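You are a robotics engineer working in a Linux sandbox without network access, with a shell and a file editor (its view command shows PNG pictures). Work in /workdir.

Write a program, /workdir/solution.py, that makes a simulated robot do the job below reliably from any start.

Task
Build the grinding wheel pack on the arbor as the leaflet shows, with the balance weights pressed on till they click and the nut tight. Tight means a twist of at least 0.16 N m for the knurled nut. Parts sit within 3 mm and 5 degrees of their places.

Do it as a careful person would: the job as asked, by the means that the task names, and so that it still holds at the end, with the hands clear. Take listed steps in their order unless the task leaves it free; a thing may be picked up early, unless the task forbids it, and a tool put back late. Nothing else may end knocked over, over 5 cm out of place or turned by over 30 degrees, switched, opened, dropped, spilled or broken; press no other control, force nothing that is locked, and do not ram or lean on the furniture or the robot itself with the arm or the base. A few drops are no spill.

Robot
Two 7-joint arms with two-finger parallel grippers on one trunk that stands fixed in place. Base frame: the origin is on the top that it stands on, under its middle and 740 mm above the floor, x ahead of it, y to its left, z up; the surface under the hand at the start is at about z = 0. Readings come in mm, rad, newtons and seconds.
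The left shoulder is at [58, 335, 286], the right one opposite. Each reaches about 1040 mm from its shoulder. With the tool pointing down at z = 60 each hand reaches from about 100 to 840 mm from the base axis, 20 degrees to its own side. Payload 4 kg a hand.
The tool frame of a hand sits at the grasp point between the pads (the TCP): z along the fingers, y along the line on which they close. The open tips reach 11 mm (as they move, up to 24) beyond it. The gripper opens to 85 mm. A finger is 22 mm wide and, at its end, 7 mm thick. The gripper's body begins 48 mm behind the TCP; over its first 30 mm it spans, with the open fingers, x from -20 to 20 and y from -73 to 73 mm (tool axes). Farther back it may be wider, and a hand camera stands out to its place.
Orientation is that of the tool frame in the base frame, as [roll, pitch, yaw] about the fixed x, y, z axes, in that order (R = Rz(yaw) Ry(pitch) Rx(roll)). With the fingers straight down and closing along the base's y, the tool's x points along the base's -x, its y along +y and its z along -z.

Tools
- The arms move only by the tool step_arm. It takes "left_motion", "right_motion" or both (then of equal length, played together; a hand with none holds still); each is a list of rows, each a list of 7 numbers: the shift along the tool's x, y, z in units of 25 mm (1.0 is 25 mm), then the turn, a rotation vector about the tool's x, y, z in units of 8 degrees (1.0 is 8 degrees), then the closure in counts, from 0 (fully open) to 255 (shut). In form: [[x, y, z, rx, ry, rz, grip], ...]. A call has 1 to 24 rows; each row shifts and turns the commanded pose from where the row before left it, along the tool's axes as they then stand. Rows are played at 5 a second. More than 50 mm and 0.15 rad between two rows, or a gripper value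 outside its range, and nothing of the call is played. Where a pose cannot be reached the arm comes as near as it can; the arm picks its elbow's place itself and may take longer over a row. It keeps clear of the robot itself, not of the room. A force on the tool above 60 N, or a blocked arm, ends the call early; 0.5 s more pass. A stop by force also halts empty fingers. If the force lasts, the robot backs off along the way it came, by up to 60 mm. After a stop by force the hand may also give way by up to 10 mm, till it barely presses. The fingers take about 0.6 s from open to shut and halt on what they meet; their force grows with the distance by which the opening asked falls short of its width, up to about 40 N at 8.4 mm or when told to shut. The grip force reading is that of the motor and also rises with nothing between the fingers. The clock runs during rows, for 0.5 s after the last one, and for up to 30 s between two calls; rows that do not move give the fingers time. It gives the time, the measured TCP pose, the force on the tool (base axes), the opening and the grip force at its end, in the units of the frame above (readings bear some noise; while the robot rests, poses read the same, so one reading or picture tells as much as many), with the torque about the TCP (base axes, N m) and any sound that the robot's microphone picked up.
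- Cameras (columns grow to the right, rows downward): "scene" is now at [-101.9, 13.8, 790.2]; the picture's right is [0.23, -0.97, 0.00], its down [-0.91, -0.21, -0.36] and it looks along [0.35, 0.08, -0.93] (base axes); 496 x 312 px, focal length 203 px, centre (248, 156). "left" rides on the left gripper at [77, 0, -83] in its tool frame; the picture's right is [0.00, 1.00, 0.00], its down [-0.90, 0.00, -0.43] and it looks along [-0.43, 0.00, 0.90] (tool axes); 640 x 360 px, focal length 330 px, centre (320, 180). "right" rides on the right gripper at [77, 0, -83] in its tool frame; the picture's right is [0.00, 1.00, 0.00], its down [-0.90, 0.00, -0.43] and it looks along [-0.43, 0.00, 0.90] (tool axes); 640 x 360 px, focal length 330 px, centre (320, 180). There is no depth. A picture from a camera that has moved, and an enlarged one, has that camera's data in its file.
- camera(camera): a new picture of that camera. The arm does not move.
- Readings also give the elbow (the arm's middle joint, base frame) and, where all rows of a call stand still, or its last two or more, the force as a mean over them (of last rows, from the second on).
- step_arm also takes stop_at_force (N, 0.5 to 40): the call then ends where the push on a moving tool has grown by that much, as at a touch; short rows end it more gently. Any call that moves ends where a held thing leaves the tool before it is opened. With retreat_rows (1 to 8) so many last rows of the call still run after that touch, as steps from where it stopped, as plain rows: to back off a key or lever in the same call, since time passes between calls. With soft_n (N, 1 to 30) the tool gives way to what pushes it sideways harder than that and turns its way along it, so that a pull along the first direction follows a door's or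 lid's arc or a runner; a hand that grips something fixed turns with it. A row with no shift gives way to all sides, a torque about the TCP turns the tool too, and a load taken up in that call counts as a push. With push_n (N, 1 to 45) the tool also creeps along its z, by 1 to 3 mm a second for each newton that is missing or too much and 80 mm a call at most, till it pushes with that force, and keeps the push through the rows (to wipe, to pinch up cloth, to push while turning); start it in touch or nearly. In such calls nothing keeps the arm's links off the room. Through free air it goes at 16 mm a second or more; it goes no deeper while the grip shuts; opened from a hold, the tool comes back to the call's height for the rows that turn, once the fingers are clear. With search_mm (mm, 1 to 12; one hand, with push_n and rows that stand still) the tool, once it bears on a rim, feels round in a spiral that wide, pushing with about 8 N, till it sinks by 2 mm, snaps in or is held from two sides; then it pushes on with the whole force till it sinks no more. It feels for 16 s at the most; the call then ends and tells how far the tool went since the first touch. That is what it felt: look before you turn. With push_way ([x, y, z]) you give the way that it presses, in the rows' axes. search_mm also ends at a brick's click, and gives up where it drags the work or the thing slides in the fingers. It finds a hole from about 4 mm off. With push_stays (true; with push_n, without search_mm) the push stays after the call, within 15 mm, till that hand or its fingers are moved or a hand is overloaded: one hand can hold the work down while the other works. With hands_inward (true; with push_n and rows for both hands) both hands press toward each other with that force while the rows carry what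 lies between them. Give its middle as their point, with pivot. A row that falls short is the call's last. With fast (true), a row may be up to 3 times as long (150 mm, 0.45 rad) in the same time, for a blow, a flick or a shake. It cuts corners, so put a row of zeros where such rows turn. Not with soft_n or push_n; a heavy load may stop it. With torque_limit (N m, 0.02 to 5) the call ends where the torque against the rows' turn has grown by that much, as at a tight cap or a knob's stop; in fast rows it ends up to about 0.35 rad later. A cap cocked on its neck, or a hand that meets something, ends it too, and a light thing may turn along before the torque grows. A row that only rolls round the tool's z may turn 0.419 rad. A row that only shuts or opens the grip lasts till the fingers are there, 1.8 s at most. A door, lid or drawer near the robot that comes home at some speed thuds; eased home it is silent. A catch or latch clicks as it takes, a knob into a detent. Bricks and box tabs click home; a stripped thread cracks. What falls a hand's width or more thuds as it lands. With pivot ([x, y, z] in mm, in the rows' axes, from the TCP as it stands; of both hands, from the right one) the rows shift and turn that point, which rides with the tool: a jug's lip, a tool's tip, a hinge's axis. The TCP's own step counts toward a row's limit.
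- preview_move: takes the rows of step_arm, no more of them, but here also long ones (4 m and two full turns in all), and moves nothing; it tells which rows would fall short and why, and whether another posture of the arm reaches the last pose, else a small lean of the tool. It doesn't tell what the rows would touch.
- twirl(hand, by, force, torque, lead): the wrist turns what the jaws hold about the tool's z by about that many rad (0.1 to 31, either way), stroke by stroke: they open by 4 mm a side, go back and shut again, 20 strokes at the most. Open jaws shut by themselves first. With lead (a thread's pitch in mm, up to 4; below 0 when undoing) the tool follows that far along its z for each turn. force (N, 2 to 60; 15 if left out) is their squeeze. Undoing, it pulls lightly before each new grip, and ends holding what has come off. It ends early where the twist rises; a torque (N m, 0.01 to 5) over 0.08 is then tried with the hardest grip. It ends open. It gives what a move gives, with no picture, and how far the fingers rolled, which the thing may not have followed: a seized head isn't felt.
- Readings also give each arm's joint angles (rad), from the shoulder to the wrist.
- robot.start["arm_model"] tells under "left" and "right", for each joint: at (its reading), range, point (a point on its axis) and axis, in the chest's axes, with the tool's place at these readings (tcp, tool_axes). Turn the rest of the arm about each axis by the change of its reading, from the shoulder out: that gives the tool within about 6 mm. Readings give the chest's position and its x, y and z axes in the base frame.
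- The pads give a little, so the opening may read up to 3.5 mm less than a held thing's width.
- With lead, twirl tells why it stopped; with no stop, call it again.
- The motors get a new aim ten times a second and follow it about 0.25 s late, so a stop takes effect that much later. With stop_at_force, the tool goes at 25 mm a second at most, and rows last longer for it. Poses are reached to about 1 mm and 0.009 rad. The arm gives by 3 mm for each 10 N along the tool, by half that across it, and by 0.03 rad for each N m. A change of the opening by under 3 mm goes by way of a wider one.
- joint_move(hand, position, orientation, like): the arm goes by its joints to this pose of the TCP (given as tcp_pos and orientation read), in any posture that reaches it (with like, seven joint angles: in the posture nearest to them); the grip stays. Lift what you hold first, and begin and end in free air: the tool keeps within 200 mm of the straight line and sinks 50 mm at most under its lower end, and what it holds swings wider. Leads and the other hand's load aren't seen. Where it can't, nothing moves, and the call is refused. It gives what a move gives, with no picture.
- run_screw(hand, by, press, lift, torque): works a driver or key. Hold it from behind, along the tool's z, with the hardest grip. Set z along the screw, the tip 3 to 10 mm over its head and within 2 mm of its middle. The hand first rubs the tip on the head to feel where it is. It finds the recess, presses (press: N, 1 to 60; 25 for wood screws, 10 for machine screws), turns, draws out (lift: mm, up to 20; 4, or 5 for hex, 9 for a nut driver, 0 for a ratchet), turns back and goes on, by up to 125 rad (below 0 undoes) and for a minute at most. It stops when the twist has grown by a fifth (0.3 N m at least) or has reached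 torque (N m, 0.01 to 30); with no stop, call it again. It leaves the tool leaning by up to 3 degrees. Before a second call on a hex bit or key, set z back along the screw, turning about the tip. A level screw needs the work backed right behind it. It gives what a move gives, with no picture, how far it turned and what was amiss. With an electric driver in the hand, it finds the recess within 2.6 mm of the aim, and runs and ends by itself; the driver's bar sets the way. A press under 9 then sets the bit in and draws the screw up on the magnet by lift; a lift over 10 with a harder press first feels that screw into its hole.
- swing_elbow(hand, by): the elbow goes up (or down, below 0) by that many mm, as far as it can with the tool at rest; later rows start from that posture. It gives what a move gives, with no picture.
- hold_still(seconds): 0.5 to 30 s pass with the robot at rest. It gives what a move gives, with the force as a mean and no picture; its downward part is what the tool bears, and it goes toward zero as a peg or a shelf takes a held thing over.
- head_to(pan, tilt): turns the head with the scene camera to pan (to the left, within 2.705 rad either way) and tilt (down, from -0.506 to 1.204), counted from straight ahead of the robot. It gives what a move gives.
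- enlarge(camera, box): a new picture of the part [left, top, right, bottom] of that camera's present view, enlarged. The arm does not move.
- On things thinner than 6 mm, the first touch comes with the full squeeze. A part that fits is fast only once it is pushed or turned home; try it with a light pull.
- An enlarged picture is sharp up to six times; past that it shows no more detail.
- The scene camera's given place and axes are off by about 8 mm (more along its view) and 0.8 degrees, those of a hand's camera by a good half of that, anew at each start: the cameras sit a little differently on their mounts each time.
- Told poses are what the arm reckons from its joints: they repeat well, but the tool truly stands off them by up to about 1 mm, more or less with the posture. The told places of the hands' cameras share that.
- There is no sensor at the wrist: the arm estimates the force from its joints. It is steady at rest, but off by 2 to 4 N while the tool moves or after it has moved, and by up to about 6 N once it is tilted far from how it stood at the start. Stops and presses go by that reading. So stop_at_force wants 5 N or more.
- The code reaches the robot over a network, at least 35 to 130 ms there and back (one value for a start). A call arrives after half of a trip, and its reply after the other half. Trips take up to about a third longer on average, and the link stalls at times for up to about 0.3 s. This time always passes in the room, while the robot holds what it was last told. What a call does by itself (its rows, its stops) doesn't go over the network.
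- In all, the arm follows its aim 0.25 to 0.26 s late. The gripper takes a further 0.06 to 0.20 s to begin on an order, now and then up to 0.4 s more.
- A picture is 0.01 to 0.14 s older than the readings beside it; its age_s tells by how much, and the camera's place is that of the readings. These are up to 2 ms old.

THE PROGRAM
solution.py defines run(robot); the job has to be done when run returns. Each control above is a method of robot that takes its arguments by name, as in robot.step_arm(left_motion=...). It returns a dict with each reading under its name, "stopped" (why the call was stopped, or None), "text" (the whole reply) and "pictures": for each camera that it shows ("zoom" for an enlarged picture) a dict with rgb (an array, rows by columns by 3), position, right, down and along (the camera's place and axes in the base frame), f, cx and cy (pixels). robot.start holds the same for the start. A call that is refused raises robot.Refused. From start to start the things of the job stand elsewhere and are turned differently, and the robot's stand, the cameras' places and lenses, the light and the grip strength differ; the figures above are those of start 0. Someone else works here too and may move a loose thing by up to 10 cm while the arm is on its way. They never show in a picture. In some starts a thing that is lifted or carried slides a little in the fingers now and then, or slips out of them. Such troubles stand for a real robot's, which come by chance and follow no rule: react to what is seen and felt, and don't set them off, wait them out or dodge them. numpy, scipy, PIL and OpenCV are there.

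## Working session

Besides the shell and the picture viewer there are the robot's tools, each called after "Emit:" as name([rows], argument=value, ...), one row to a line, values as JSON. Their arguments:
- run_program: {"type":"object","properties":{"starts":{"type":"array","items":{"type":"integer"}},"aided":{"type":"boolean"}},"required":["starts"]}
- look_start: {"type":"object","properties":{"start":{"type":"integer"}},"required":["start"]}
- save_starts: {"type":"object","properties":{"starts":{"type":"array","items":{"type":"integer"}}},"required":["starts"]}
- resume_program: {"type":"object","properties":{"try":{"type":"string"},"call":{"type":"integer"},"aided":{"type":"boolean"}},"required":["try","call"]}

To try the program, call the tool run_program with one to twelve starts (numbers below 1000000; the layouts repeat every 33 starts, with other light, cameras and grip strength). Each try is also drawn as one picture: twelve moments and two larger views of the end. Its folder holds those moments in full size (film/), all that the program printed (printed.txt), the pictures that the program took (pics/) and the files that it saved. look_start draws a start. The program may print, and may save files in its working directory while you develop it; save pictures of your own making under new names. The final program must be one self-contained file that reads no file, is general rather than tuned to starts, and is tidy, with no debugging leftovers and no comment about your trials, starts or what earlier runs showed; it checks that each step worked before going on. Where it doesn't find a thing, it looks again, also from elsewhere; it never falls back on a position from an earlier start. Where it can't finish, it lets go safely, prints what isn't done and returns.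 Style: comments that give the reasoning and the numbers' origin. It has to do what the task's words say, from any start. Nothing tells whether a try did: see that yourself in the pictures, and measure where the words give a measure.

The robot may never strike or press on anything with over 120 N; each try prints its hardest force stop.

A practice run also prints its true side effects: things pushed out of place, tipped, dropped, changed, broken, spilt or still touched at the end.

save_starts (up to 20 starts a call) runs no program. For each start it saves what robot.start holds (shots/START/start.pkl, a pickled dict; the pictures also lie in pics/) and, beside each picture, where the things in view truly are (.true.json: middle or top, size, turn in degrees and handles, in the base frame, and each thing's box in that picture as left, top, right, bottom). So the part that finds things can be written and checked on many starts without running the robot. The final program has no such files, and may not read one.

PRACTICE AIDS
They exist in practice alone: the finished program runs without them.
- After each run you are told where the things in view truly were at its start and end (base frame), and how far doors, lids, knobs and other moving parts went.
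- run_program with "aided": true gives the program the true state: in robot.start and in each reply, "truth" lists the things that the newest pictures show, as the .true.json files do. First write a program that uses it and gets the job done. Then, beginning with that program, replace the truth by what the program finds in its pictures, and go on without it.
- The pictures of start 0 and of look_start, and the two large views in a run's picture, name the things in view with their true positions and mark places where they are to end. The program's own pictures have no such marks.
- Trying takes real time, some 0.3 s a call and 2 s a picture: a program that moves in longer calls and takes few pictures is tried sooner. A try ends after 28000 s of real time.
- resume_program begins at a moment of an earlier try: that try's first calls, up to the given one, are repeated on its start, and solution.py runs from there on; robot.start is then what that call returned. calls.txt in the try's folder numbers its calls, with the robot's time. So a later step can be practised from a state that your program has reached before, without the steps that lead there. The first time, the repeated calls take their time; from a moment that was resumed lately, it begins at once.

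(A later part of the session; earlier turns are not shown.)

```bash
cd /workdir && awk '/Trouble: the balance weight did not click/{p=1} p' runs/039_start146/log.txt | sed -E 's/ F\[[^]]*\] T[-0-9.]+//' | cut -c1-215 | awk 'NR>8' | grep -v "sup 0\.[0-4]" | head -70
```

```text
   pose089 sup 0.82 n 43 balance weight* mid [ 208.33 -180.18  125.  ] floor 118.0 lean 180 head 0 spin -0 from [ 208.38 -180.19  125.  ] reach 4
   plan right balance weight* mid [ 208.33 -180.18  125.  ] floor 118.0 lean 180 head 0 spin -0 tilt 145 cost -1.3 phi 0 rest 90 gap 12.0 14.0 ready
  #319 414.4 step_arm r  [222.3, -180.7, 172.8] gap 25.9/0.1  
  #320 416.1 step_arm r {'stop_at_force': 8} [221.6, -179.7, 145.3] gap 25.9/0.0  
   fit090 sup 0.88 at [ 206.78 -180.39  124.9 ] moved [-1.55 -0.22 -0.1 ] turned [ 0.25 -0.14  0.  ]
  #322 417.3 step_arm r  [221.7, -179.7, 145.4] gap 12.0/18.5  
  #323 418.5 step_arm r  [221.4, -179.7, 194.1] gap 12.0/18.6  
  #324 423.6 joint_move r  [204.7, -124.9, 159.2] gap 12.0/17.8  dq 0.02
  #325 427.4 joint_move r  [187.4, -90.2, 95.6] gap 4.0/0.0 {'stopped': 'stopped (right hand): the held thing left the tool', 'heard': 'thud'} dq 0.21
Trouble: the balance weight slipped out of the fingers.
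  #326 428.4 step_arm r  [187.3, -90.4, 95.7] gap 18.0/0.0  
  #327 429.2 step_arm r  [187.0, -90.5, 100.1] gap 18.0/0.1  
  #328 432.1 joint_move r  [225.9, -115.5, 271.4] gap 18.0/0.1  dq 0.04
   wrong colour
   wrong colour
   wrong colour
   pose094 sup 0.66 n 29 balance weight mid [ 267.89 -131.05   18.7 ] floor 12.0 lean 84 head -0 spin -0 from [ 258.76 -144.53   19.  ] reach 27
   wrong colour
   pose095 sup 0.63 n 27 balance weight mid [ 195.17 -224.1    18.04] floor 12.0 lean 90 head -3 spin 0 from [ 204.5  -215.04   19.  ] reach 27
   wrong colour
   pose098 sup 0.64 n 35 balance weight mid [ 231.58 -178.09  124.49] floor 118.0 lean 86 head 84 spin -0 from [ 231.63 -179.79  125.  ] reach 27
   wrong colour
   scan right [ 231.63 -179.79   -0.  ] [('knurled n', 306, -28, 12), ('balance w', 269, -301, 10), ('balance w', 227, -278, 12)]
   plan right balance weight mid [ 227.18 -278.13    7.  ] floor 0.0 lean 0 head 0 spin 0 tilt 35 cost 8.7 phi 150 rest None gap 12.0 14.0 
  #347 444.5 joint_move r  [262.1, -298.2, 102.6] gap 18.0/0.1  dq 0.02
  #348 445.6 step_arm r  [262.2, -298.2, 102.6] gap 25.9/0.1  
   pose099 sup 0.99 n 38 balance weight mid [ 228.96 -278.4     7.  ] floor 0.0 lean 0 head 0 spin 0 from [ 227.18 -278.13    7.  ] reach 18
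   pose100 sup 0.98 n 38 balance weight mid [ 228.94 -278.4     7.  ] floor 0.0 lean 0 head 0 spin -0 from [ 228.96 -278.4     7.  ] reach 4
   plan right balance weight mid [ 270.76 -299.98    7.  ] floor 0.0 lean 0 head 0 spin 0 tilt 25 cost 3.4 phi 150 rest None gap 12.0 14.0 ready
  #352 447.2 joint_move r  [294.4, -313.8, 108.2] gap 25.9/0.1  dq 0.03
  #353 448.0 step_arm r  [295.1, -313.9, 108.6] gap 25.9/0.1  
   pose101 sup 1.00 n 33 balance weight mid [ 271.03 -300.46    7.  ] floor 0.0 lean 0 head 0 spin -0 from [ 270.76 -299.98    7.  ] reach 18
   pose102 sup 0.91 n 33 balance weight mid [ 270.98 -300.48    7.  ] floor 0.0 lean 0 head 0 spin -0 from [ 271.03 -300.46    7.  ] reach 4
   plan right balance weight mid [ 270.98 -300.48    7.  ] floor 0.0 lean 0 head 0 spin -0 tilt 35 cost 3.1 phi 150 rest None gap 12.0 14.0 ready
  #357 449.8 step_arm r  [275.8, -303.1, 56.4] gap 25.9/0.1  
  #358 451.4 step_arm r {'stop_at_force': 8} [275.8, -304.4, 28.6] gap 25.9/0.0  
   fit103 sup 0.88 at [ 270.51 -300.8     6.8 ] moved [-0.48 -0.32 -0.2 ] turned [ 0.02 -0.    0.  ]
  #360 452.9 step_arm r  [275.8, -304.3, 28.7] gap 12.0/19.0  
  #361 454.2 step_arm r  [276.7, -304.1, 99.1] gap 12.0/18.9  
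   fit104 sup 0.93 at [ 271.39 -301.03   69.1 ] moved [-0.07 -0.47 -1.29] turned [-0.21  0.13  0.  ]
  #363 456.1 joint_move r  [283.0, -230.4, 153.6] gap 12.0/18.5  dq 0.03
  #364 457.5 joint_move r  [246.0, -189.3, 174.4] gap 12.0/19.0  dq 0.03
   fit105 sup 0.89 at [ 239.94 -187.88  144.59] moved [ 0.07  0.01 -1.13] turned [-0.06  0.01  0.  ]
   fit106 sup 0.79 at [ 231.16 -179.73   -0.24] moved [-0.47  0.06 -0.24] turned [0.11 0.06 0.1 ]
  #367 459.0 step_arm r  [214.4, -181.7, 169.0] gap 12.0/18.5  
   fit107 sup 0.90 at [ 208.3  -180.16  139.2 ] moved [-0.    0.05 -1.12] turned [-0.19 -0.3  -0.  ]
  #369 464.0 step_arm r {'stop_at_force': 7} [214.0, -181.8, 146.9] gap 12.0/19.0 {'stopped': 'row 21 (right hand): force', 'heard': 'snap'} 
  #370 465.2 step_arm r  [214.0, -181.8, 146.8] gap 26.4/0.2  
  #371 466.3 step_arm r  [213.8, -182.2, 187.3] gap 26.4/0.1  
Next: press on a balance weight.
   plan right balance weight mid [ 228.94 -278.4     7.  ] floor 0.0 lean 0 head 0 spin -0 tilt 35 cost 8.8 phi 150 rest None gap 12.0 14.0 
  #372 468.1 joint_move r  [284.4, -248.1, 150.6] gap 26.4/0.1  dq 0.03
  #373 469.3 joint_move r  [264.3, -299.1, 102.7] gap 25.9/0.0  dq 0.02
  #374 470.0 step_arm r  [264.3, -298.8, 103.0] gap 26.4/0.1  
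   pose108 sup 0.96 n 39 balance weight mid [ 228.77 -278.65    7.  ] floor 0.0 lean 0 head 0 spin 0 from [ 228.94 -278.4     7.  ] reach 18
   pose109 sup 0.99 n 39 balance weight mid [ 228.76 -278.66    7.  ] floor 0.0 lean 0 head 0 spin 0 from [ 228.77 -278.65    7.  ] reach 4
   plan right balance weight mid [ 228.76 -278.66    7.  ] floor 0.0 lean 0 head 0 spin 0 tilt 35 cost 3.7 phi 150 rest None gap 12.0 14.0 ready
  #378 471.7 step_arm r  [233.5, -281.0, 56.3] gap 26.4/0.1  
  #379 473.4 step_arm r {'stop_at_force': 8} [233.5, -281.5, 28.7] gap 25.9/0.0  
   fit110 sup 0.89 at [ 228.61 -278.67    6.81] moved [-0.15 -0.   -0.19] turned [ 0.02 -0.01  0.  ]
  #381 474.6 step_arm r  [234.5, -281.4, 28.8] gap 12.0/22.3  
  #382 476.0 step_arm r  [234.2, -282.0, 99.3] gap 12.0/21.9  
   fit111 sup 0.81 at [ 228.74 -278.74   69.46] moved [ 0.54  0.59 -1.06] turned [ 0.14  0.51 -0.  ]
  #384 477.7 joint_move r  [262.3, -232.9, 175.1] gap 12.0/21.8  dq 0.03
   fit112 sup 0.88 at [ 259.04 -226.91  145.39] moved [-0.01  0.1  -1.01] turned [-0.05 -0.54 -0.  ]
   fit113 sup 0.83 at [ 231.14 -180.61   -0.67] moved [-0.02 -0.88 -0.67] turned [-0.02 -0.12  0.34]
  #387 479.1 step_arm r  [245.5, -206.5, 168.4] gap 12.0/22.0  
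   fit114 sup 0.83 at [ 242.1  -200.89  138.63] moved [ 0.03 -0.03 -1.01] turned [ 0.   -0.12 -0.  ]
  #389 484.1 step_arm r {'stop_at_force': 7} [245.8, -206.9, 146.8] gap 12.0/21.7 {'stopped': 'row 22 (right hand): force', 'heard': 'snap'} 
  #390 485.1 step_arm r  [245.8, -206.9, 146.7] gap 25.9/0.1  
```

```bash
cd /workdir && grep -n "missed its pin" runs/039_start160/log.txt; n=$(grep -n "missed its pin" runs/039_start160/log.txt | head -1 | cut -d: -f1); sed -n "$((n-14)),$((n+30))p" runs/039_start160/log.txt | cut -c1-190
```

```text
353:Trouble: the balance weight missed its pin.
363:Trouble: the balance weight missed its pin.
  #330 430.8 step_arm r  [668.5, -116.4, 28.6] F[0.8, -0.3, 0.6] T0.06 gap 12.1/20.4  
  #331 432.1 step_arm r  [668.7, -115.5, 99.3] F[-0.4, -0.4, -1.5] T-0.16 gap 12.1/19.7  
   fit100 sup 0.87 at [ 673.91 -112.6    69.45] moved [ 0.38 -0.66 -1.25] turned [-0.31 -0.43 -0.  ]
  #333 434.3 joint_move r  [654.8, -63.3, 156.1] F[0.9, -1.8, -0.8] T0.16 gap 12.1/19.6  dq 0.02
  #334 435.9 joint_move r  [566.9, -27.3, 175.0] F[1.0, -0.4, -0.2] T0.04 gap 12.1/20.2  dq 0.03
   fit101 sup 0.84 at [571.55 -24.6  145.08] moved [-0.39 -0.25 -1.29] turned [-0.06  1.63  0.  ]
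   fit102 sup 0.75 at [580.47 -21.16  -0.24] moved [ 0.39 -1.42 -0.24] turned [-0.13 -0.36  0.48]
  #337 437.2 step_arm r  [594.6, -12.2, 168.1] F[-1.9, -2.1, 0.6] T0.05 gap 12.1/20.0  
   fit103 sup 0.89 at [600.12  -8.75 138.39] moved [ 0.35  0.2  -1.23] turned [ 0.01 -1.79  0.  ]
  #339 438.0 step_arm r  [594.4, -11.9, 159.5] F[0.6, -0.4, 1.5] T0.02 gap 12.1/20.0  
   fit104 sup 0.87 at [599.34  -8.91 129.73] moved [-0.03 -0.02 -1.13] turned [ 0.01 -0.08  0.  ]
  #341 440.9 step_arm r {'stop_at_force': 7} [595.3, -12.0, 154.1] F[-0.9, -0.8, 1.6] T0.17 gap 12.1/19.9 {'stopped': 'row 11 (right hand): force'} 
  #342 443.4 step_arm r {'stop_at_force': 10} [595.7, -11.6, 153.6] F[-0.4, -0.9, 2.7] T0.1 gap 12.1/20.0 {'stopped': 'row 10 (right hand): force'} 
   fit105 sup 0.87 at [600.53  -8.59 124.2 ] moved [-0.15 -0.01 -0.76] turned [-0.18  1.55  0.  ]
Trouble: the balance weight missed its pin.
  #344 445.0 step_arm r  [595.0, -12.3, 196.3] F[-0.4, -1.1, -1.0] T0.03 gap 12.1/19.7  
  #345 446.3 joint_move r  [567.4, -29.2, 174.7] F[0.4, 0.5, 1.2] T0.02 gap 12.1/19.5  dq 0.07
   fit106 sup 0.90 at [572.22 -26.39 145.55] moved [-0.49 -0.52 -0.63] turned [-0.79  2.89  0.  ]
   fit107 sup 0.72 at [580.2  -21.19  -0.72] moved [-0.27 -0.04 -0.72] turned [-0.06 -0.29  0.5 ]
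  #348 447.6 step_arm r  [593.6, -14.0, 167.8] F[-2.1, -1.2, 0.3] T-0.04 gap 12.1/20.4  
   fit108 sup 0.91 at [599.66  -9.95 138.78] moved [ 0.08  0.02 -0.88] turned [-0.2  -0.23 -0.  ]
  #350 452.1 step_arm r {'stop_at_force': 7} [594.4, -12.1, 153.2] F[-0.2, -0.5, 1.8] T-0.02 gap 12.1/19.9 {'stopped': 'row 19 (right hand): force'} 
  #351 454.5 step_arm r {'stop_at_force': 10} [594.0, -12.6, 152.7] F[0.3, 0.1, 3.2] T-0.04 gap 12.1/19.6 {'stopped': 'row 9 (right hand): force'} 
   fit109 sup 0.82 at [600.44  -8.17 123.98] moved [ 0.21  0.27 -0.64] turned [ 0.42  0.53 -0.  ]
Trouble: the balance weight missed its pin.
  #353 456.2 step_arm r  [594.3, -13.1, 196.8] F[0.8, -0.4, -1.4] T-0.07 gap 12.1/20.0  
  #354 459.1 joint_move r  [589.1, -13.6, 202.9] F[-0.3, -0.9, 0.6] T0.07 gap 12.1/19.5  dq 0.01
  #355 463.3 joint_move r  [580.6, -44.4, 174.0] F[-1.0, -0.5, 0.2] T-0.09 gap 12.1/19.5  dq 0.01
   fit110 sup 0.85 at [583.9  -37.63 145.48] moved [-0.07 -0.16 -0.43] turned [-0.07  0.61  0.  ]
   fit111 sup 0.57 at [580.47 -21.12  -0.47] moved [ 0.27  0.07 -0.47] turned [ 0.   -0.14 -0.45]
  #358 464.8 step_arm r  [596.4, -16.0, 168.1] F[-0.9, -1.7, -1.2] T-0.05 gap 12.1/19.8  
   fit112 sup 0.80 at [600.07  -9.   139.4 ] moved [ 0.15  0.21 -0.63] turned [-0.09 -0.95 -0.  ]
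  #360 465.6 step_arm r  [596.9, -16.9, 158.6] F[-1.2, -0.4, 0.7] T-0.05 gap 12.1/19.7  
   fit113 sup 0.85 at [600.27 -10.07 129.78] moved [-0.    0.08 -0.67] turned [ 0.16 -0.22  0.  ]
  #362 468.8 step_arm r {'stop_at_force': 7} [597.8, -17.1, 151.1] F[-1.8, -1.3, 1.9] T0.07 gap 12.1/20.0 {'stopped': 'row 13 (right hand): force'} 
  #363 471.3 step_arm r {'stop_at_force': 10} [597.6, -16.6, 144.2] F[-1.0, -2.9, 9.4] T0.11 gap 12.1/19.6 {'heard': 'snap'} 
  #364 472.7 step_arm r  [597.5, -16.6, 144.0] F[-0.5, -1.3, 2.2] T0.09 gap 26.4/0.0  
  #365 473.9 step_arm r  [597.3, -15.9, 179.8] F[-0.6, -2.2, -0.3] T0.07 gap 26.0/0.1  
  #366 474.6 step_arm r  [597.7, -17.2, 184.5] F[-1.2, -1.7, -1.2] T0.01 gap 26.0/0.0  
Next: press on a balance weight.
   plan left balance weight mid [676.25 100.56   7.  ] floor 0.0 lean 0 head 0 spin 0 tilt 25 cost 8.2 phi 0 rest None gap 12.0 14.0 
  #367 480.0 joint_move r  [434.9, -330.1, 579.9] F[-0.2, -0.1, 0.7] T-0.03 gap 26.0/0.1  dq 0.14
  #368 484.7 joint_move l  [648.0, 100.3, 107.9] F[0.9, 0.9, 1.7] T-0.07 gap 26.4/0.1  dq 0.05
  #369 485.5 step_arm l  [648.4, 100.2, 108.6] F[0.4, 1.2, 0.7] T-0.14 gap 26.4/0.0  
   pose114 sup 0.96 n 33 balance weight mid [674.09 101.15   7.  ] floor 0.0 lean 0 head 0 spin 0 from [676.25 100.56   7.  ] reach 18
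```

```bash
cd /workdir; ls dev; wc -l dev/p*.py; grep -n "" runs/039_start146/log.txt | tail -40 | cut -c1-260
```

```text
arbors.json
arbors2.json
big.py
cal0r.npy
drop.py
e1.py
e2.py
e3.py
e4.py
e5.py
e50.py
e51.py
e52.py
e53.py
ed.py
lib0.py
loose_rows.pkl
mk.sh
mkdrop.sh
mkx.py
mont.py
off.py
p1_geom.py
p2_room.py
p3_see.py
p4_find.py
p5_plan.py
p6_hand.py
p7_job.py
p9_debug.py
resume_lib.py
solution_034_debug.py
sup.py
t10.py
t11.py
t12.py
t13.py
t14.py
t15.py
t16.py
t17.py
t18.py
t19.py
t2.py
t20.py
t21.py
t22.py
t23.py
t24.py
t25.py
t26.py
t27.py
t28.py
t29.py
t3.py
t30.py
t31.py
t31v.py
t32.py
t33.py
t34.py
t4.py
t40.py
t41.py
t42.py
t43.py
t5.py
t6.py
t7.py
t8.py
t9.py
tl.py
v1
v1_keep
v2
v3
v4
v5
vis0.py
x1.py
x2.py
x3.py
x4.py
x4show.py
x5.py
   317 dev/p1_geom.py
    99 dev/p2_room.py
   226 dev/p3_see.py
   272 dev/p4_find.py
   205 dev/p5_plan.py
   194 dev/p6_hand.py
   647 dev/p7_job.py
    74 dev/p9_debug.py
  2034 total
440:  #467 552.7 joint_move l  [140.4, -186.4, 546.2] F[-1.1, -1.2, 2.3] T-0.06 gap 25.9/0.1  dq 0.01
441:  #468 554.9 joint_move l  [12.6, 55.9, 785.8] F[-0.9, -1.4, 0.5] T-0.04 gap 25.9/0.1  dq 0.05
442:  #469 559.9 joint_move l  [-280.8, 135.2, 664.4] F[-0.7, -2.6, 1.9] T-0.01 gap 25.9/0.0  dq 0.10
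443:  #470 564.5 joint_move l  [-427.6, 48.7, 286.0] F[-1.6, -1.0, -0.5] T0.1 gap 25.9/0.1  dq 0.05
444:  #471 567.9 joint_move l  [20.9, -217.2, 232.7] F[-0.6, 0.8, 0.2] T-0.03 gap 25.9/0.0  dq 0.06
445:   pose142 sup 0.33 n 57 balance weight mid [431.76 -57.82   6.22] floor 0.0 lean 88 head -42 spin 0 from [440.96 -51.65   7.  ] reach 10
446:   pose143 sup 0.95 n 45 balance weight mid [ 204.07 -207.14   19.  ] floor 12.0 lean 0 head 0 spin 0 from [ 204.01 -215.86   19.  ] reach 27
447:   pose144 sup 0.97 n 45 balance weight mid [ 204.05 -207.13   19.  ] floor 12.0 lean 0 head 0 spin 0 from [ 204.07 -207.14   19.  ] reach 4
448:   scan left [ 231.14 -180.61   -0.  ] [('knurled n', 306, -28, 12), ('balance w', 204, -207, 3)]
449:   no plan [('knurled nut mid [305.55 -27.91  15.  ] floor 0.0 lean 0 head 0 spin 0', 12.0), ('balance weight mid [ 204.05 -207.13   19.  ] floor 12.0 lean 0 head 0 spin 0', 3.0)]
450:   REFUSED joint_move joint_move was refused: it found no way there; nothing moved left [-215.5   -73.15  717.28] [ 0.21 -0.77 -1.    0.87 -0.35  1.38  0.11]
451:  #484 575.6 joint_move l  [-130.0, -215.5, 497.4] F[-1.3, 0.1, 1.4] T0.05 gap 25.9/0.1  dq 0.03
452:   REFUSED joint_move joint_move was refused: it found no way there; nothing moved left [-215.5   -73.15  717.28] [ 0.21 -0.77 -1.    0.87 -0.35  1.38  0.11]
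453:  #485 577.1 joint_move l  [-179.1, -159.8, 620.3] F[-3.2, 0.4, 1.9] T0.3 gap 25.9/0.0  dq 0.08
454:   REFUSED joint_move joint_move was refused: it found no way there; nothing moved left [-215.5   -73.15  717.28] [ 0.21 -0.77 -1.    0.87 -0.35  1.38  0.11]
455:  #486 578.3 joint_move l  [-194.5, -123.4, 675.6] F[0.2, 1.3, 1.0] T-0.12 gap 25.9/0.0  dq 0.12
456:   REFUSED joint_move joint_move was refused: it found no way there; nothing moved left [-215.5   -73.15  717.28] [ 0.21 -0.77 -1.    0.87 -0.35  1.38  0.11]
457:Trouble: joint_move was refused: it found no way there; nothing moved.
458:  #487 579.3 step_arm l  [-194.5, -123.6, 675.5] F[-0.1, 1.4, 1.1] T-0.03 gap 40.0/0.0  
459:   no plan [('knurled nut mid [305.55 -27.91  15.  ] floor 0.0 lean 0 head 0 spin 0', 12.0), ('balance weight mid [ 204.05 -207.13   19.  ] floor 12.0 lean 0 head 0 spin 0', 3.0)]
460:  #488 582.4 joint_move l  [-281.9, -101.0, 735.2] F[-1.8, 0.7, 0.5] T0.16 gap 40.0/0.0  dq 0.71
461:   REFUSED joint_move joint_move was refused: it found no way there; nothing moved left [-74.2  -32.09 881.51] [ 0.57 -0.45 -0.73  0.81 -0.2   1.24  0.45]
462:   REFUSED joint_move joint_move was refused: it found no way there; nothing moved left [-186.44  -50.79  834.01] [ 0.32 -0.61 -1.14  0.74  0.05  1.28 -0.13]
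463:  #489 584.2 joint_move l  [-234.8, -76.9, 795.2] F[-0.7, 0.3, 0.7] T0.08 gap 40.0/0.0  dq 0.05
464:   REFUSED joint_move joint_move was refused: it found no way there; nothing moved left [-186.44  -50.79  834.01] [ 0.32 -0.61 -1.14  0.74  0.05  1.28 -0.13]
465:   REFUSED joint_move joint_move was refused: it found no way there; nothing moved left [-207.74  -67.09  820.24] [ 0.23 -0.65 -1.24  0.71  0.1   1.3  -0.26]
466:Trouble: joint_move was refused: it found no way there; nothing moved.
467:  #490 585.3 step_arm l  [-234.8, -77.0, 795.0] F[-0.8, 0.2, 0.6] T0.06 gap 54.0/0.1  
468:   no plan [('knurled nut mid [305.55 -27.91  15.  ] floor 0.0 lean 0 head 0 spin 0', 12.0), ('balance weight mid [ 204.05 -207.13   19.  ] floor 12.0 lean 0 head 0 spin 0', 3.0)]
469:  #491 588.4 joint_move l  [-62.7, -55.7, 953.4] F[-2.2, 0.4, 0.5] T0.27 gap 54.0/0.1  dq 0.06
470:  #492 591.3 joint_move l  [229.6, -170.6, 691.4] F[-1.8, -0.4, 1.3] T0.27 gap 54.0/0.0  dq 0.13
471:  #493 594.1 joint_move l  [226.5, -184.9, 290.6] F[0.1, -2.5, 1.2] T-0.07 gap 54.0/0.1  dq 0.03
472:   pose145 sup 0.98 n 32 balance weight mid [ 207.92 -207.75   19.  ] floor 12.0 lean 0 head 0 spin 0 from [ 204.05 -207.13   19.  ] reach 18
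473:   pose146 sup 0.97 n 32 balance weight mid [ 207.93 -207.78   19.  ] floor 12.0 lean 0 head 0 spin 0 from [ 207.92 -207.75   19.  ] reach 4
474:   no plan [('knurled nut mid [305.55 -27.91  15.  ] floor 0.0 lean 0 head 0 spin 0', 12.0), ('balance weight mid [ 207.93 -207.78   19.  ] floor 12.0 lean 0 head 0 spin 0', 2.0)]
475:Giving up: no hand can get at the balance weight.
476:  #497 595.6 step_arm l  [226.3, -184.8, 290.3] F[0.1, -2.0, 0.6] T-0.07 gap 68.0/0.0  
477:  #498 598.5 joint_move l  [442.3, 38.1, 440.5] F[-1.0, -2.9, 0.6] T0.05 gap 68.0/0.0  dq 0.02
478:  #499 601.3 joint_move l  [434.5, 330.5, 579.5] F[-0.6, -1.9, -0.4] T0.0 gap 68.0/0.0  dq 0.09
479:Not done: press on a balance weight; put on the knurled nut; tighten the knurled nut.
```

```bash
cd /workdir; cat dev/p7_job.py
```

```text
# ---------------------------------------------------------------------------------------
# The job
# ---------------------------------------------------------------------------------------

PITCH = 1.75    # of an M12 thread
TIGHT = 0.16    # N m, from the task
PATIENCE = 2400.0   # s; four times what the job takes when nothing goes wrong


@dataclass
class Seat:
    """Where a part belongs: its foot from the arbor's foot, and where its way down begins."""
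    kind: Kind
    offset: np.ndarray
    entry: float


@dataclass
class Choice:
    """A way to pick up a part; ready tells that the hand already stands before it."""
    cost: float
    hand: Hand
    load: Load
    heading: float
    joints: np.ndarray
    ready: bool


class Job:
    def __init__(self, robot):
        self.link = Link(robot)
        self.hands = left, right = [Hand(self.link, side) for side in SIDES]
        left.other, right.other = right, left
        self.world = World()
        self.table = {}                 # the table's colour in each camera
        self.head_error = np.zeros(3)   # what the head camera's places have to be shifted by
        self.ghosts = []                # sightings that a close look did not bear out
        self.lost = {}                  # for each kind, where one was last missed

    # -- Moving about -------------------------------------------------------------------

    def travel(self, hand, joints):
        self.park(hand.other)
        hand.travel(Room(self.world, hand), joints)

    def park(self, hand):
        if not hand.parked:
            hand.travel(Room(self.world, hand, idle_joints=hand.other.joints), hand.home)

    # -- Looking ------------------------------------------------------------------------

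    def is_real(self, thing, eye):
        """False for a drawing on the leaflet and for a sighting that has twice proved false."""
        doubts = sum(ghost.kind is thing.kind and ghost.overlaps(thing, 0) for ghost in self.ghosts)
        return doubts < 2 and self.world.leaflet_distance(np.linspace(thing.middle, eye, 150)).min() > 0

    def note(self, things, eye, doubt):
        """Enters what a camera at eye has found; a surer sighting replaces a less sure one."""
        world, known = self.world, list(self.world.loose)
        for thing in things:
            sight = np.linspace(thing.at + thing.top * UP, eye, 150)
            from_axis = np.linalg.norm((sight - world.arbor)[:, :2], axis=1)
            # What shows on the plate, or in line with the pack, is a piece of those.
            on_pack = from_axis[0] < PLATE[0] / 2 or (
                world.built and from_axis[sight[:, 2] < world.stack_top + 20].min() < 25)
            # Seen from the side, a part's foot may pass for its top, and one steel part for another.
            off = doubt + thing.top * np.linalg.norm((thing.at - eye)[:2]) / eye[2]
            twins = [other for other in known
                     if other.kind is thing.kind and other.apart(thing) < other.doubt + off + 4]
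            mistaken = world.missing(thing.kind) <= 0 and any(
                other.overlaps(thing, -3) for other in known if other not in twins)
            thing.doubt = min(off, UNSURE)
            surer = all(other.doubt > thing.doubt for other in twins)
            if surer and not (on_pack or mistaken) and self.is_real(thing, eye):
                world.loose = [other for other in world.loose if other not in twins] + [thing]

    def close_look(self, hand, guess, reach, least):
        """The part of the guess's kind that rests within reach of it, however it lies, or None."""
        supports = []
        for reach in (reach, 4.0):      # the second picture is enlarged round what the first has found
            view = hand.view_of(guess, reach)
            guess, found = find_pose(view, guess, reach)
            supports.append(found.support)
            if found.support < least - 0.1 or not has_colour(view, guess, self.table[hand.side]):
                return None
        return guess if max(supports) > least and guess.floor > -1 else None

    def seek_fallen(self, hand, plan, kind):
        """Looks closely at each place of the plan where a part may have come down."""
        world, table, (eye, axes) = self.world, self.table[hand.side], hand.camera_pose
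        centre = plan.view.slide(eye + axes[:, 2], 0.0)
        # A patch may be a glint of the part only, or all of it with its shadow.
        size = 4 * kind.radius * max(kind.radius, kind.height / 2)
        patches = [(place * (1, 1, 0), kind.radius + 4) for area, place in odd_patches(plan, table, world.hulls())
                   if 0.15 * size < area < 3 * size]
        # On the pack, the plate or another part it makes no patch of its own.
        perches = [(world.arbor + world.stack_top * UP, 27)]
        perches += [(world.arbor + about(2, world.front) @ screw * (0.8, 0.8, 1), 27) for screw in SCREWS]
        perches += [(other.middle * (1, 1, 0) + other.top * UP, other.reach)
                    for other in world.loose if other.kind.radius > kind.radius]
        known = [world.arbor + offset + kind.height / 2 * UP for piece, offset in world.pack() if piece is kind]
        perches = [perch for perch in perches if np.linalg.norm((perch[0] - centre)[:2]) < 170]
        # The less there is to vouch for a place, the better the fit has to be.
        for group, least in ((patches, kind.support + 0.1), (perches, kind.support + 0.2)):
            for spot, reach in sorted(group, key=lambda entry: np.linalg.norm(entry[0] - centre))[:8]:
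                guess = Thing(kind, spot, doubt=3.0)
                if world.missing(kind) <= 0 or not self.is_real(guess, eye):
                    continue
                thing = self.close_look(hand, guess, reach, least)
                others = known + [other.middle for other in world.loose if other.kind is kind]
                if thing and self.is_real(thing, eye) and all(
                        rod_distance(other, eye, 2 * thing.middle - eye) > 9 for other in others):
                    world.loose.append(thing)

    def scan(self, hand=None, wanted=None):
        """Maps the table in enlarged tiles, from a hand's camera or the head's."""
        world, camera = self.world, hand.side if hand else "scene"
        pose = hand.camera_pose if hand else ()
        wide = View.of(self.link.picture(camera), *pose)
        if camera not in self.table:
            self.table[camera] = table_colour(wide)
        table, middle, half = self.table[camera], (520, 0), (560, 720)      # all that the hands reach
        rough = Plan([wide], middle, half, 0.0, 20.0)
        n = 3 if hand else 5        # either way about one pixel to the millimetre
        size = wide.size / n
        boxes = np.unique(wide.project(rough.points[is_table(rough.log, table) & rough.seen]) // size, axis=0)
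        tiles = [View.of(self.link.enlarged(camera, wide, box * size - 2, (box + 1) * size + 2), *pose)
                 for box in boxes]
        plan = Plan(tiles or [wide], middle, half, 10.0, 1.0)
        if world.arbor is None:
            world.arbor, world.front = find_plate(plan, table) or (None, 0.0)
        if world.arbor is not None and world.leaflet is None:
            world.leaflet = find_leaflet(wide, table, world.arbor)
        if world.leaflet is not None:
            # The plate's lettered side is the one that faces away from the leaflet.
            world.front += np.pi * (np.cos(world.front - world.leaflet[2]) > 0)
            parts = find_parts(plan, table)
            for thing in parts if hand is None else ():
                thing.at += self.head_error
            self.note(parts, wide.eye, 6.0 if hand else UNSURE)
            if hand and wanted:
                self.seek_fallen(hand, plan, wanted)

    def survey(self):
        """Parks the arms out of the view, then finds arbor, leaflet and parts."""
        world = self.world
        for hand in self.hands:
            if not hand.parked:
                hand.move(hand.tcp + 75 * UP)   # well over the leaflet, or as high as the arm reaches
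                hand.follow([hand.home])
        for hand in self.hands:
            picture = self.link.picture(hand.side)
            if hand.mount.support < 0.8:        # the fingers may stand out better against this ground
                hand.mount = better_fit(hand.mount, fit_mount(picture, hand.gap))
            self.table[hand.side] = table_colour(View.of(picture, *hand.camera_pose))
        for pan, hand in ((0.0, None), (0.0, self.hands[0]), (0.0, self.hands[1]), (0.5, None), (-0.5, None)):
            if world.leaflet is None:
                self.link("head_to", pan=pan, tilt=1.02)    # from the trunk to beyond the hands' reach
                self.scan(hand)
        if world.leaflet is None:
            world.arbor = None      # what passed for the plate may have been something else
            raise Trouble("the arbor and its leaflet were not found")
        # The hand cameras are measured in, the head's is not: the arbor ties its map to theirs.
        fits = [hand.measure(world.pack(), world.arbor, np.eye(3), [20, 20, 1, 0.003, 0.003, 0.03], 40)
                for hand in self.hands]
        fits = [found for found in fits if found.support > 0.5]
        if fits:
            self.head_error = (np.mean([found.at for found in fits], 0) - world.arbor) * (1, 1, 0)
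            world.arbor, world.doubt = world.arbor + self.head_error, 6.0
            world.front += np.mean([np.arctan2(found.axes[1, 0], found.axes[0, 0]) for found in fits])
            world.leaflet = tuple(world.leaflet + self.head_error)
            for thing in world.loose:
                thing.at += self.head_error

    def hover(self, spot, turned=0.0):
        """Takes a hand's camera over a spot; gives that hand, or None if neither gets there.

        From 380 mm it sees 200 mm to each side, twice as far as a part may have been moved.
        """
        best = (np.inf, None, None)
        for hand, tilt in product(self.hands, (25 * DEG, 50 * DEG)):
            axes = tool_axes(HEADINGS, tilt)
            tcp = spot - axes @ (CAMERA_EYE + 380 * CAMERA_AXES[:, 2])
            options = rate(Room(self.world, hand), hand, HEADINGS, np.stack([tcp, tcp]), axes, 85.0)
            options.cost += tilt + 2 * hand.parked + 3 * np.cos(HEADINGS - turned)
            best = min(best, (options.cost.min(), hand, options.best()[1]), key=lambda entry: entry[0])
        if best[1]:
            self.travel(best[1], best[2])
        return best[1]

    def look_at(self, spot, wanted, turned=0.0):
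        if hand := self.hover(spot, turned):
            self.scan(hand, wanted)

    def find(self, kind):
        """The known loose parts of a kind; if there is none, looks from ever more places."""
        def from_parked(hand):
            for arm in self.hands:
                self.park(arm)
            self.scan(hand, kind)

        arbor, quarters = self.world.arbor, np.arange(4) * 90 * DEG
        # Where it was missed, the whole table, round the arbor, then the near and far edges of the reach.
        looks = [partial(self.look_at, self.lost[kind], kind, turned)
                 for turned in quarters[::2] if kind in self.lost]
        looks += [partial(from_parked, hand) for hand in (*self.hands, None)]
        looks += [partial(self.look_at, arbor + 120 * level(heading), kind, heading) for heading in quarters]
        looks += [partial(self.look_at, np.array([x, y, 0.0]), kind)
                  for x, y in product((150, 750), (-480, -160, 160, 480))]
        # A sighting that was dismissed may have been real after all, so the first looks are repeated.
        for look in [lambda: None, *looks, self.ghosts.clear, *looks[:5]]:
            look()
            if self.link.state["time_s"] > PATIENCE:
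                raise GiveUp(f"the search for the {kind.name} takes too long")
            things = [thing for thing in self.world.loose if thing.kind is kind]
            if things:      # one that is on the pack, or half turned over, comes first
                return [thing for thing in things if thing.marked or thing.floor > COLLAR_Z - 5] or things
        raise GiveUp(f"no {kind.name} is to be seen")

    def inspect(self, hand, thing):
        """Looks at a part and its neighbours from near by; gives the part as now known, or None."""
        world, table, wide = self.world, self.table[hand.side], hand.view()
        world.loose.remove(thing)
        self.note(find_parts(Plan([wide], thing.middle, 150, 10.0, 1.0), table), wide.eye, 3.0)
        # The end of a lying part passes for the top of one that stands up to its height away.
        reach = max(thing.doubt, thing.kind.height) + 4
        better = self.close_look(hand, replace(thing, doubt=SURE), reach, thing.kind.support)
        if better is None:
            self.ghosts.append(thing)
            self.lost[thing.kind] = thing.middle * (1, 1, 0)
            return None
        doubles = [other for other in world.loose if other.doubt > SURE and abs(other.floor - better.floor) < 5
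                   and (other.overlaps(better, -3) or (other.kind is thing.kind and other.apart(better) < reach))]
        world.loose = [other for other in world.loose if other not in doubles] + [better]
        return better

    def review(self, things):
        """No grasp seems free, but the map may be wrong: makes sure of one of the parts or a neighbour."""
        unsure = [other for other in things + self.world.loose      # the hand spans 120 mm from the TCP
                  if other.doubt > SURE and any(other.apart(thing) < 120 for thing in things)]
        hand = unsure and self.hover(unsure[0].middle)
        if not hand:
            raise GiveUp(f"no hand can get at the {things[0].kind.name}")
        self.inspect(hand, unsure[0])

    def measure_load(self, hand):
        """Measures how the part sits in the fingers now; it may have slid or turned."""
        load, kind = hand.load, hand.load.thing.kind
        # The pads fix it along the line on which they close, and let it turn about that line.
        give = [3, 1, 2, 0.01, 0.08, 0.1 if kind.pins else STILL]
        found = Fit(hand.foot, hand.axes @ load.axes, 0.0)
        for _ in range(3):      # one that has slid far is caught up with in steps
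            if found.support < 0.65:
                found = better_fit(found, hand.measure(load.thing.pieces(), found.at, found.axes, give, 7))
        if found.support < kind.support:
            raise Trouble(f"the {kind.name} does not sit in the fingers as it should")
        # The line of sight is measured well, the distance along it only by the part's size, to
        # some 18 mm / radius.  So the old distance stands unless the part has visibly shifted.
        sight, shift = unit(hand.foot - hand.camera_pose[0]), found.at - hand.foot
        if np.linalg.norm(np.cross(shift, sight)) < 1.2 and abs(shift @ sight) < 18 / kind.radius:
            found.at -= sight * (shift @ sight)
< truncated lines 264-351 >
...lean else 0.002
        hand.tried.append((tcp, axes))
        hand.go(tcp + (thing.top - thing.floor + 14) * way, axes)
        for _ in range(3):
            blocked = hand.move(tcp, axes, stop_at_force=8) and hand.tcp[2] > tcp[2] + 2
            # A last look, as the part may be moved while the hand is on its way.
            view = hand.view_of(thing, 6)
            now, found = fit_thing(view, thing, [6, 6, thing.kind.radius / 30, tilt, tilt, 0.05], 6)
            if found.support < 0.65:    # in a flat view it tells that the hand's height may be a good 1 mm off
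                now, found = max((now, found), fit_thing(view, thing, [6, 6, 1.5, tilt, tilt, 0.05], 6),
                                 key=lambda entry: entry[1].support)
            if found.support < thing.kind.support or blocked:
                hand.move(hand.tcp + 40 * way)
                raise Trouble(f"the {thing.kind.name} is not between the fingers")
            thing.at, thing.axes = now.at - now.floor * (now.floor < 3) * UP, now.axes
            tcp, axes, _ = load.picks(heading)
            if np.linalg.norm((tcp - hand.tcp)[:2]) < 2.0:
                break
        hand.open_to(load.gap - 9)      # 8.4 mm short of the width gives the full grip
        if abs(hand.gap - load.gap + 1) > 2.8:      # the pads give by up to 3.5 mm
            raise Trouble(f"the fingers did not close on the {thing.kind.name}")
        hand.load = load
        load.at = (thing.at - hand.tcp) @ hand.axes
        thing.spin = thing.spin_in(hand.axes @ load.axes)
        world.loose.remove(thing)
        # Up till it is well over its neighbours or, if it was on the pack, over the thread's end.
        hand.go(hand.tcp + (70 if thing.floor < COLLAR_Z - 5 else TIP_Z + 35 - thing.floor) * way)
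        if load.rest is None:
            self.measure_load(hand)

    def let_go(self, hand, height):
        """Opens the fingers and lifts their tips to that height."""
        load, foot = hand.load, hand.foot
        hand.load = None
        hand.open_to(load.opening)
        hand.go(hand.tcp + (height - foot[2]) * UP)

    def set_down(self, hand, seat=None):
        """Lays the held part on a free place, if it may be one from where it can go on to the seat."""
        load = hand.load
        good = (rest for rest in islice(self.rests(hand), 60)
                if seat is None or any(choice.cost < 25 for choice in self.choices(settle(rest[0]), seat)))
        place, joints = next(chain(good, self.rests(hand)), (None, None))
        if place is None:
            raise GiveUp(f"there is no place to set the {load.thing.kind.name} down")
        self.travel(hand, joints)
        if abs(load.axes[1, 2]) < 0.5:      # unless the pads hold it by its ends and so hide it
            with suppress(Trouble):     # the grasp as it was made is then the best guess
                self.measure_load(hand)
        hand.go(*load.poses(place.at + 25 * UP, place.axes))
        hand.move(hand.tcp - 35 * UP, step=2.5, stop_at_force=7)
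        place.at[:2] = hand.foot[:2]
        self.world.loose.append(settle(place))
        self.let_go(hand, place.at[2] + 70)

    def fetch(self, seat):
        """Gets a part for the seat into a hand that can seat it."""
        inspected = None
        for _ in range(16):
            holder = next((hand for hand in self.hands if hand.load), None)
            if holder and holder.load.rest is None:
                return holder
            if holder:
                self.set_down(holder, seat)
                continue
            things = self.find(seat.kind)
            choice = self.choose(things, seat)
            if choice is None:
                self.review(things)
                continue
            hand, load = choice.hand, choice.load
            if choice.ready and load.thing is inspected:
                self.pick(hand, load, choice.heading)
            else:
                if abs(choice.joints - hand.joints).max() > 0.02:
                    self.travel(hand, choice.joints)
                hand.open_to(load.opening)
                inspected = self.inspect(hand, load.thing)
        raise Trouble(f"the {seat.kind.name} could not be picked up")

    def line_up(self, hand, seat):
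        """Brings the held part over its seat; gives the seat's place as this hand sees it."""
        load = hand.load
        # The leaflet's view from above has one of the flange's pins toward the plate's lettered side.
        headings = self.world.front - load.thing.spin + THIRDS if seat.kind.pins else HEADINGS
        options = self.seat_options(hand, load, seat, headings)
        load.attempts += 1
        if options.cost.min() == np.inf or load.attempts > 3:
            load.rest = 0.0
            raise Trouble(f"the {seat.kind.name} can't be seated as it is held")
        heading, joints = options.best()
        hand.tried.append(load.upright(self.world.arbor + seat.offset, heading))
        self.travel(hand, joints)
        self.measure_load(hand)
        pack = self.measure_pack(hand)
        over = pack.at + pack.axes @ (seat.offset * (1, 1, 0) + 120 * UP)   # where the part has to enter
        over[2] = seat.entry
        hand.go(*load.upright(over * (1, 1, 0) + (TIP_Z + 8) * UP, heading))
        for _ in range(4):
            self.measure_load(hand)
            lean = np.linalg.norm((hand.axes @ load.axes)[:2, 2])
            # The chamfers of a weight and its pin take over twice this much; those of the discs more.
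            if np.linalg.norm((hand.foot - over)[:2]) < 0.7 and lean < 1.2 * DEG:
                break
            hand.go(*load.upright(over, heading))
        return over * (1, 1, 0) + seat.offset[2] * UP, heading

    # -- The leaflet's steps ------------------------------------------------------------

    def lower(self, hand, foot, force, step=20.0):
        """Lowers the held part till it meets something; tells how far over foot that was."""
        # The arm gives 3 mm for each 10 N, so the aim has to lie that much and more below.
        hand.move(hand.tcp + (foot[2] - 2 - 0.4 * force - hand.foot[2]) * UP, step=step, stop_at_force=force)
        return hand.foot[2] - foot[2]

    def put_disc(self):
        world = self.world
        kind = STACK[len(world.built)]
        seat = Seat(kind, world.stack_top * UP, TIP_Z + 5)
        hand = self.fetch(seat)
        thing = hand.load.thing
        foot, heading = self.line_up(hand, seat)
        # A brush against the shaft can pass for the seat, so a stop too high gets a firmer try.
        if all(self.lower(hand, foot, force) > 2.5 for force in (10, 15)):
            raise Trouble(f"the {kind.name} stopped short of its place")
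        self.let_go(hand, TIP_Z + 30)
        found = hand.measure([(kind, np.zeros(3))], foot, np.eye(3), [1, 1, 3, 0.03, 0.03, STILL], 4,
                             [(ARBOR, -seat.offset)])
        # The task's 3 mm, and 1 mm for the measuring.
        if found.support < kind.support or np.linalg.norm(found.at - foot) > 4:
            self.lost[kind] = world.arbor
            raise Trouble(f"the {kind.name} does not lie in its place")
        world.built.append(kind)
        if kind is BLUE:
            world.pin_angle = heading + thing.spin

    def press_on(self, hand, foot):
        """Presses the held weight onto its pin till it clicks; the catch resists with 6 to 8 N."""
        clicks, opening = self.link.clicks, hand.load.opening
        for force in (7, 10):
            if self.link.clicks == clicks:
                self.lower(hand, foot, force, step=1.2)
        if self.link.clicks == clicks:
            with suppress(Trouble):
                self.measure_load(hand)
            if hand.foot[2] - foot[2] > PIN.height - 2.5:
                raise Trouble("the balance weight missed its pin")
        hand.load = None
        hand.open_to(opening)
        if self.link.clicks == clicks:
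            # A weak grip slides before the catch takes, so the shut fingertips press on its top.
            hand.go(hand.tcp + 20 * UP)
            hand.open_to(0)
            for force in (14, 20):
                if self.link.clicks == clicks:
                    hand.move(hand.tcp - 18 * UP, step=1.5, stop_at_force=force)
        hand.go(hand.tcp + 40 * UP)

    def put_weight(self):
        world = self.world
        seat = Seat(WEIGHT, world.pin(world.weights), world.stack_top + PIN.height + 5)
        hand = self.fetch(seat)
        foot, _ = self.line_up(hand, seat)
        clicks = self.link.clicks
        try:
            self.press_on(hand, foot)
        finally:    # one that has clicked counts, come what may: to pull at it would lift the flange
            world.weights += self.link.clicks > clicks
        if self.link.clicks == clicks:
            # Its ends look alike, but the catch takes only one: it has to be turned over.
            world.loose.append(Thing(WEIGHT, foot, SURE, marked=True).flipped())
            raise Trouble("the balance weight did not click")

    def put_nut(self):
        """Stands the nut on the thread's tip; the fingers stay round it."""
        world = self.world
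        seat = Seat(NUT, world.stack_top * UP, TIP_Z + 5)
        hand = self.fetch(seat)
        foot, _ = self.line_up(hand, seat)
        self.lower(hand, foot, 6, step=1.5)
        if hand.foot[2] > TIP_Z + 1:
            raise Trouble("the knurled nut did not take the thread's tip")
        world.nut_z, hand.load = hand.foot[2], None

    def reach_nut(self):
        """Measures the nut on its thread and has a hand's fingers round it; gives that hand."""
        world = self.world
        grasp = Load.planned(Thing(NUT, world.arbor), 0.0)
        foot = world.arbor + world.nut_z * UP
        hand = min(self.hands, key=lambda hand: np.linalg.norm(hand.tcp - foot))
        if np.linalg.norm(hand.tcp + hand.axes @ grasp.at - foot) > 10:
            seat = Seat(NUT, world.nut_z * UP, TIP_Z + NUT.height)
            options = {hand: self.seat_options(hand, grasp, seat) for hand in self.hands}
            hand = min(self.hands, key=lambda hand: options[hand].cost.min())
            heading, joints = options[hand].best()
            self.travel(hand, joints)
            hand.open_to(grasp.opening)
            hand.go(hand.tcp + 20 * UP)
            hand.go(*grasp.upright(foot + 25 * UP, heading))
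        found = hand.measure([(NUT, np.zeros(3))], foot, np.eye(3), [2, 2, 3, 0.02, 0.02, STILL], 7)
        if found.support < NUT.support:
            world.nut_z, self.lost[NUT] = None, world.arbor
            raise Trouble("the knurled nut is not on the thread")
        world.nut_z = found.at[2]
        tcp = found.at - hand.axes @ grasp.at
        if np.linalg.norm(tcp - hand.tcp) > 2.5:
            hand.move(tcp, stop_at_force=8)
        return hand

    def tighten(self):
        world = self.world
        hand = self.reach_nut()
        for _ in range(8):      # some six turns in all, and twirl may do as few as one in a call
            turns = (world.nut_z - world.stack_top) / PITCH + 1
            met = hand.twirl(min(31.0, 2 * np.pi * turns), 0.75 * TIGHT, lead=PITCH)
            hand = self.reach_nut()
            if met and world.nut_z < world.stack_top + 3:
                break
        else:
            raise Trouble("the knurled nut does not run down")
        # The aim is half as much again as the task's twist.  A weak grip slips short of that;
        # brisk turns then add some, and twirl's own gauge tells whether it is enough.
        if not hand.twirl(0.6, 1.5 * TIGHT):
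            sixth = np.tile([0, 0, 0, 0, 0, 20 / 8], (3, 1))    # of a turn, in rows of 20 degrees
            for _ in range(2):
                hand.open_to(2 * NUT.radius + SPARE_GAP)
                hand.rows(-sixth)
                hand.open_to(0)
                hand.rows(sixth, torque_limit=3 * TIGHT)
            if not hand.twirl(0.3, TIGHT + 0.01):
                raise Trouble("the knurled nut does not come tight")
        world.tight = True
        hand.open_to(2 * NUT.radius + SPARE_GAP)
        hand.go(hand.tcp + 60 * UP)

    def back_off(self):
        """After trouble: empty fingers open a little, and any low hand rises straight up."""
        for hand in self.hands if self.world.leaflet else ():
            if hand.load is None and hand.gap < 60 and not hand.parked:
                hand.open_to(hand.gap + SPARE_GAP)
            near_arbor = np.linalg.norm((hand.tcp - self.world.arbor)[:2]) < 90
            rise = (TIP_Z + 65 if near_arbor else 100) - hand.tcp[2]    # a held nut then clears what is below
            if rise > 0:
                hand.move(hand.tcp + rise * UP, step=10.0)

    def steps_left(self):
        """The leaflet's steps that are still to do, as (what, method)."""
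        world = self.world
        return ([("find the arbor and the parts", self.survey)] * (world.leaflet is None)
                + [(f"put on the {kind.name}", self.put_disc) for kind in STACK[len(world.built):]]
                + [("press on a balance weight", self.put_weight)] * (3 - world.weights)
                + [("put on the knurled nut", self.put_nut)] * (world.nut_z is None)
                + [("tighten the knurled nut", self.tighten)] * (not world.tight))

    def build(self):
        troubles, trouble = Counter(), None
        while steps := self.steps_left():
            what, step = steps[0]
            try:
                if trouble:
                    self.back_off()
                else:
                    print(f"Next: {what}.")
                if isinstance(trouble, Slipped):    # it may now lie in the way, so it is looked for at once
                    self.lost[trouble.kind] = trouble.spot
                    self.look_at(trouble.spot, trouble.kind)
                step()
                trouble = None
                for hand in self.hands:
                    hand.tried.clear()
            except (Trouble, ValueError) as caught:     # numpy's way to say that a picture shows nothing to fit
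                trouble = caught
                print(f"Trouble: {trouble}.")
                troubles[len(steps)] += 1
                if troubles[len(steps)] > 9:
                    raise GiveUp(trouble) from None

    def withdraw(self):
        """Lays down what is still held and takes the hands clear, as far as that can be done."""
        for hand in self.hands * 2:     # one arm may be in the other's way at first
            with suppress(Trouble, GiveUp, ValueError):
                self.back_off()
                if hand.load:
                    self.set_down(hand)
                self.park(hand)


def run(robot):
    job = Job(robot)
    try:
        job.build()
    except GiveUp as reason:
        print(f"Giving up: {reason}.")
    if job.world.leaflet is not None:
        job.withdraw()
    left = [what for what, _ in job.steps_left()]
    print(f"Not done: {'; '.join(left)}." if left else "Done: the pack is built and its nut is tight.")
```

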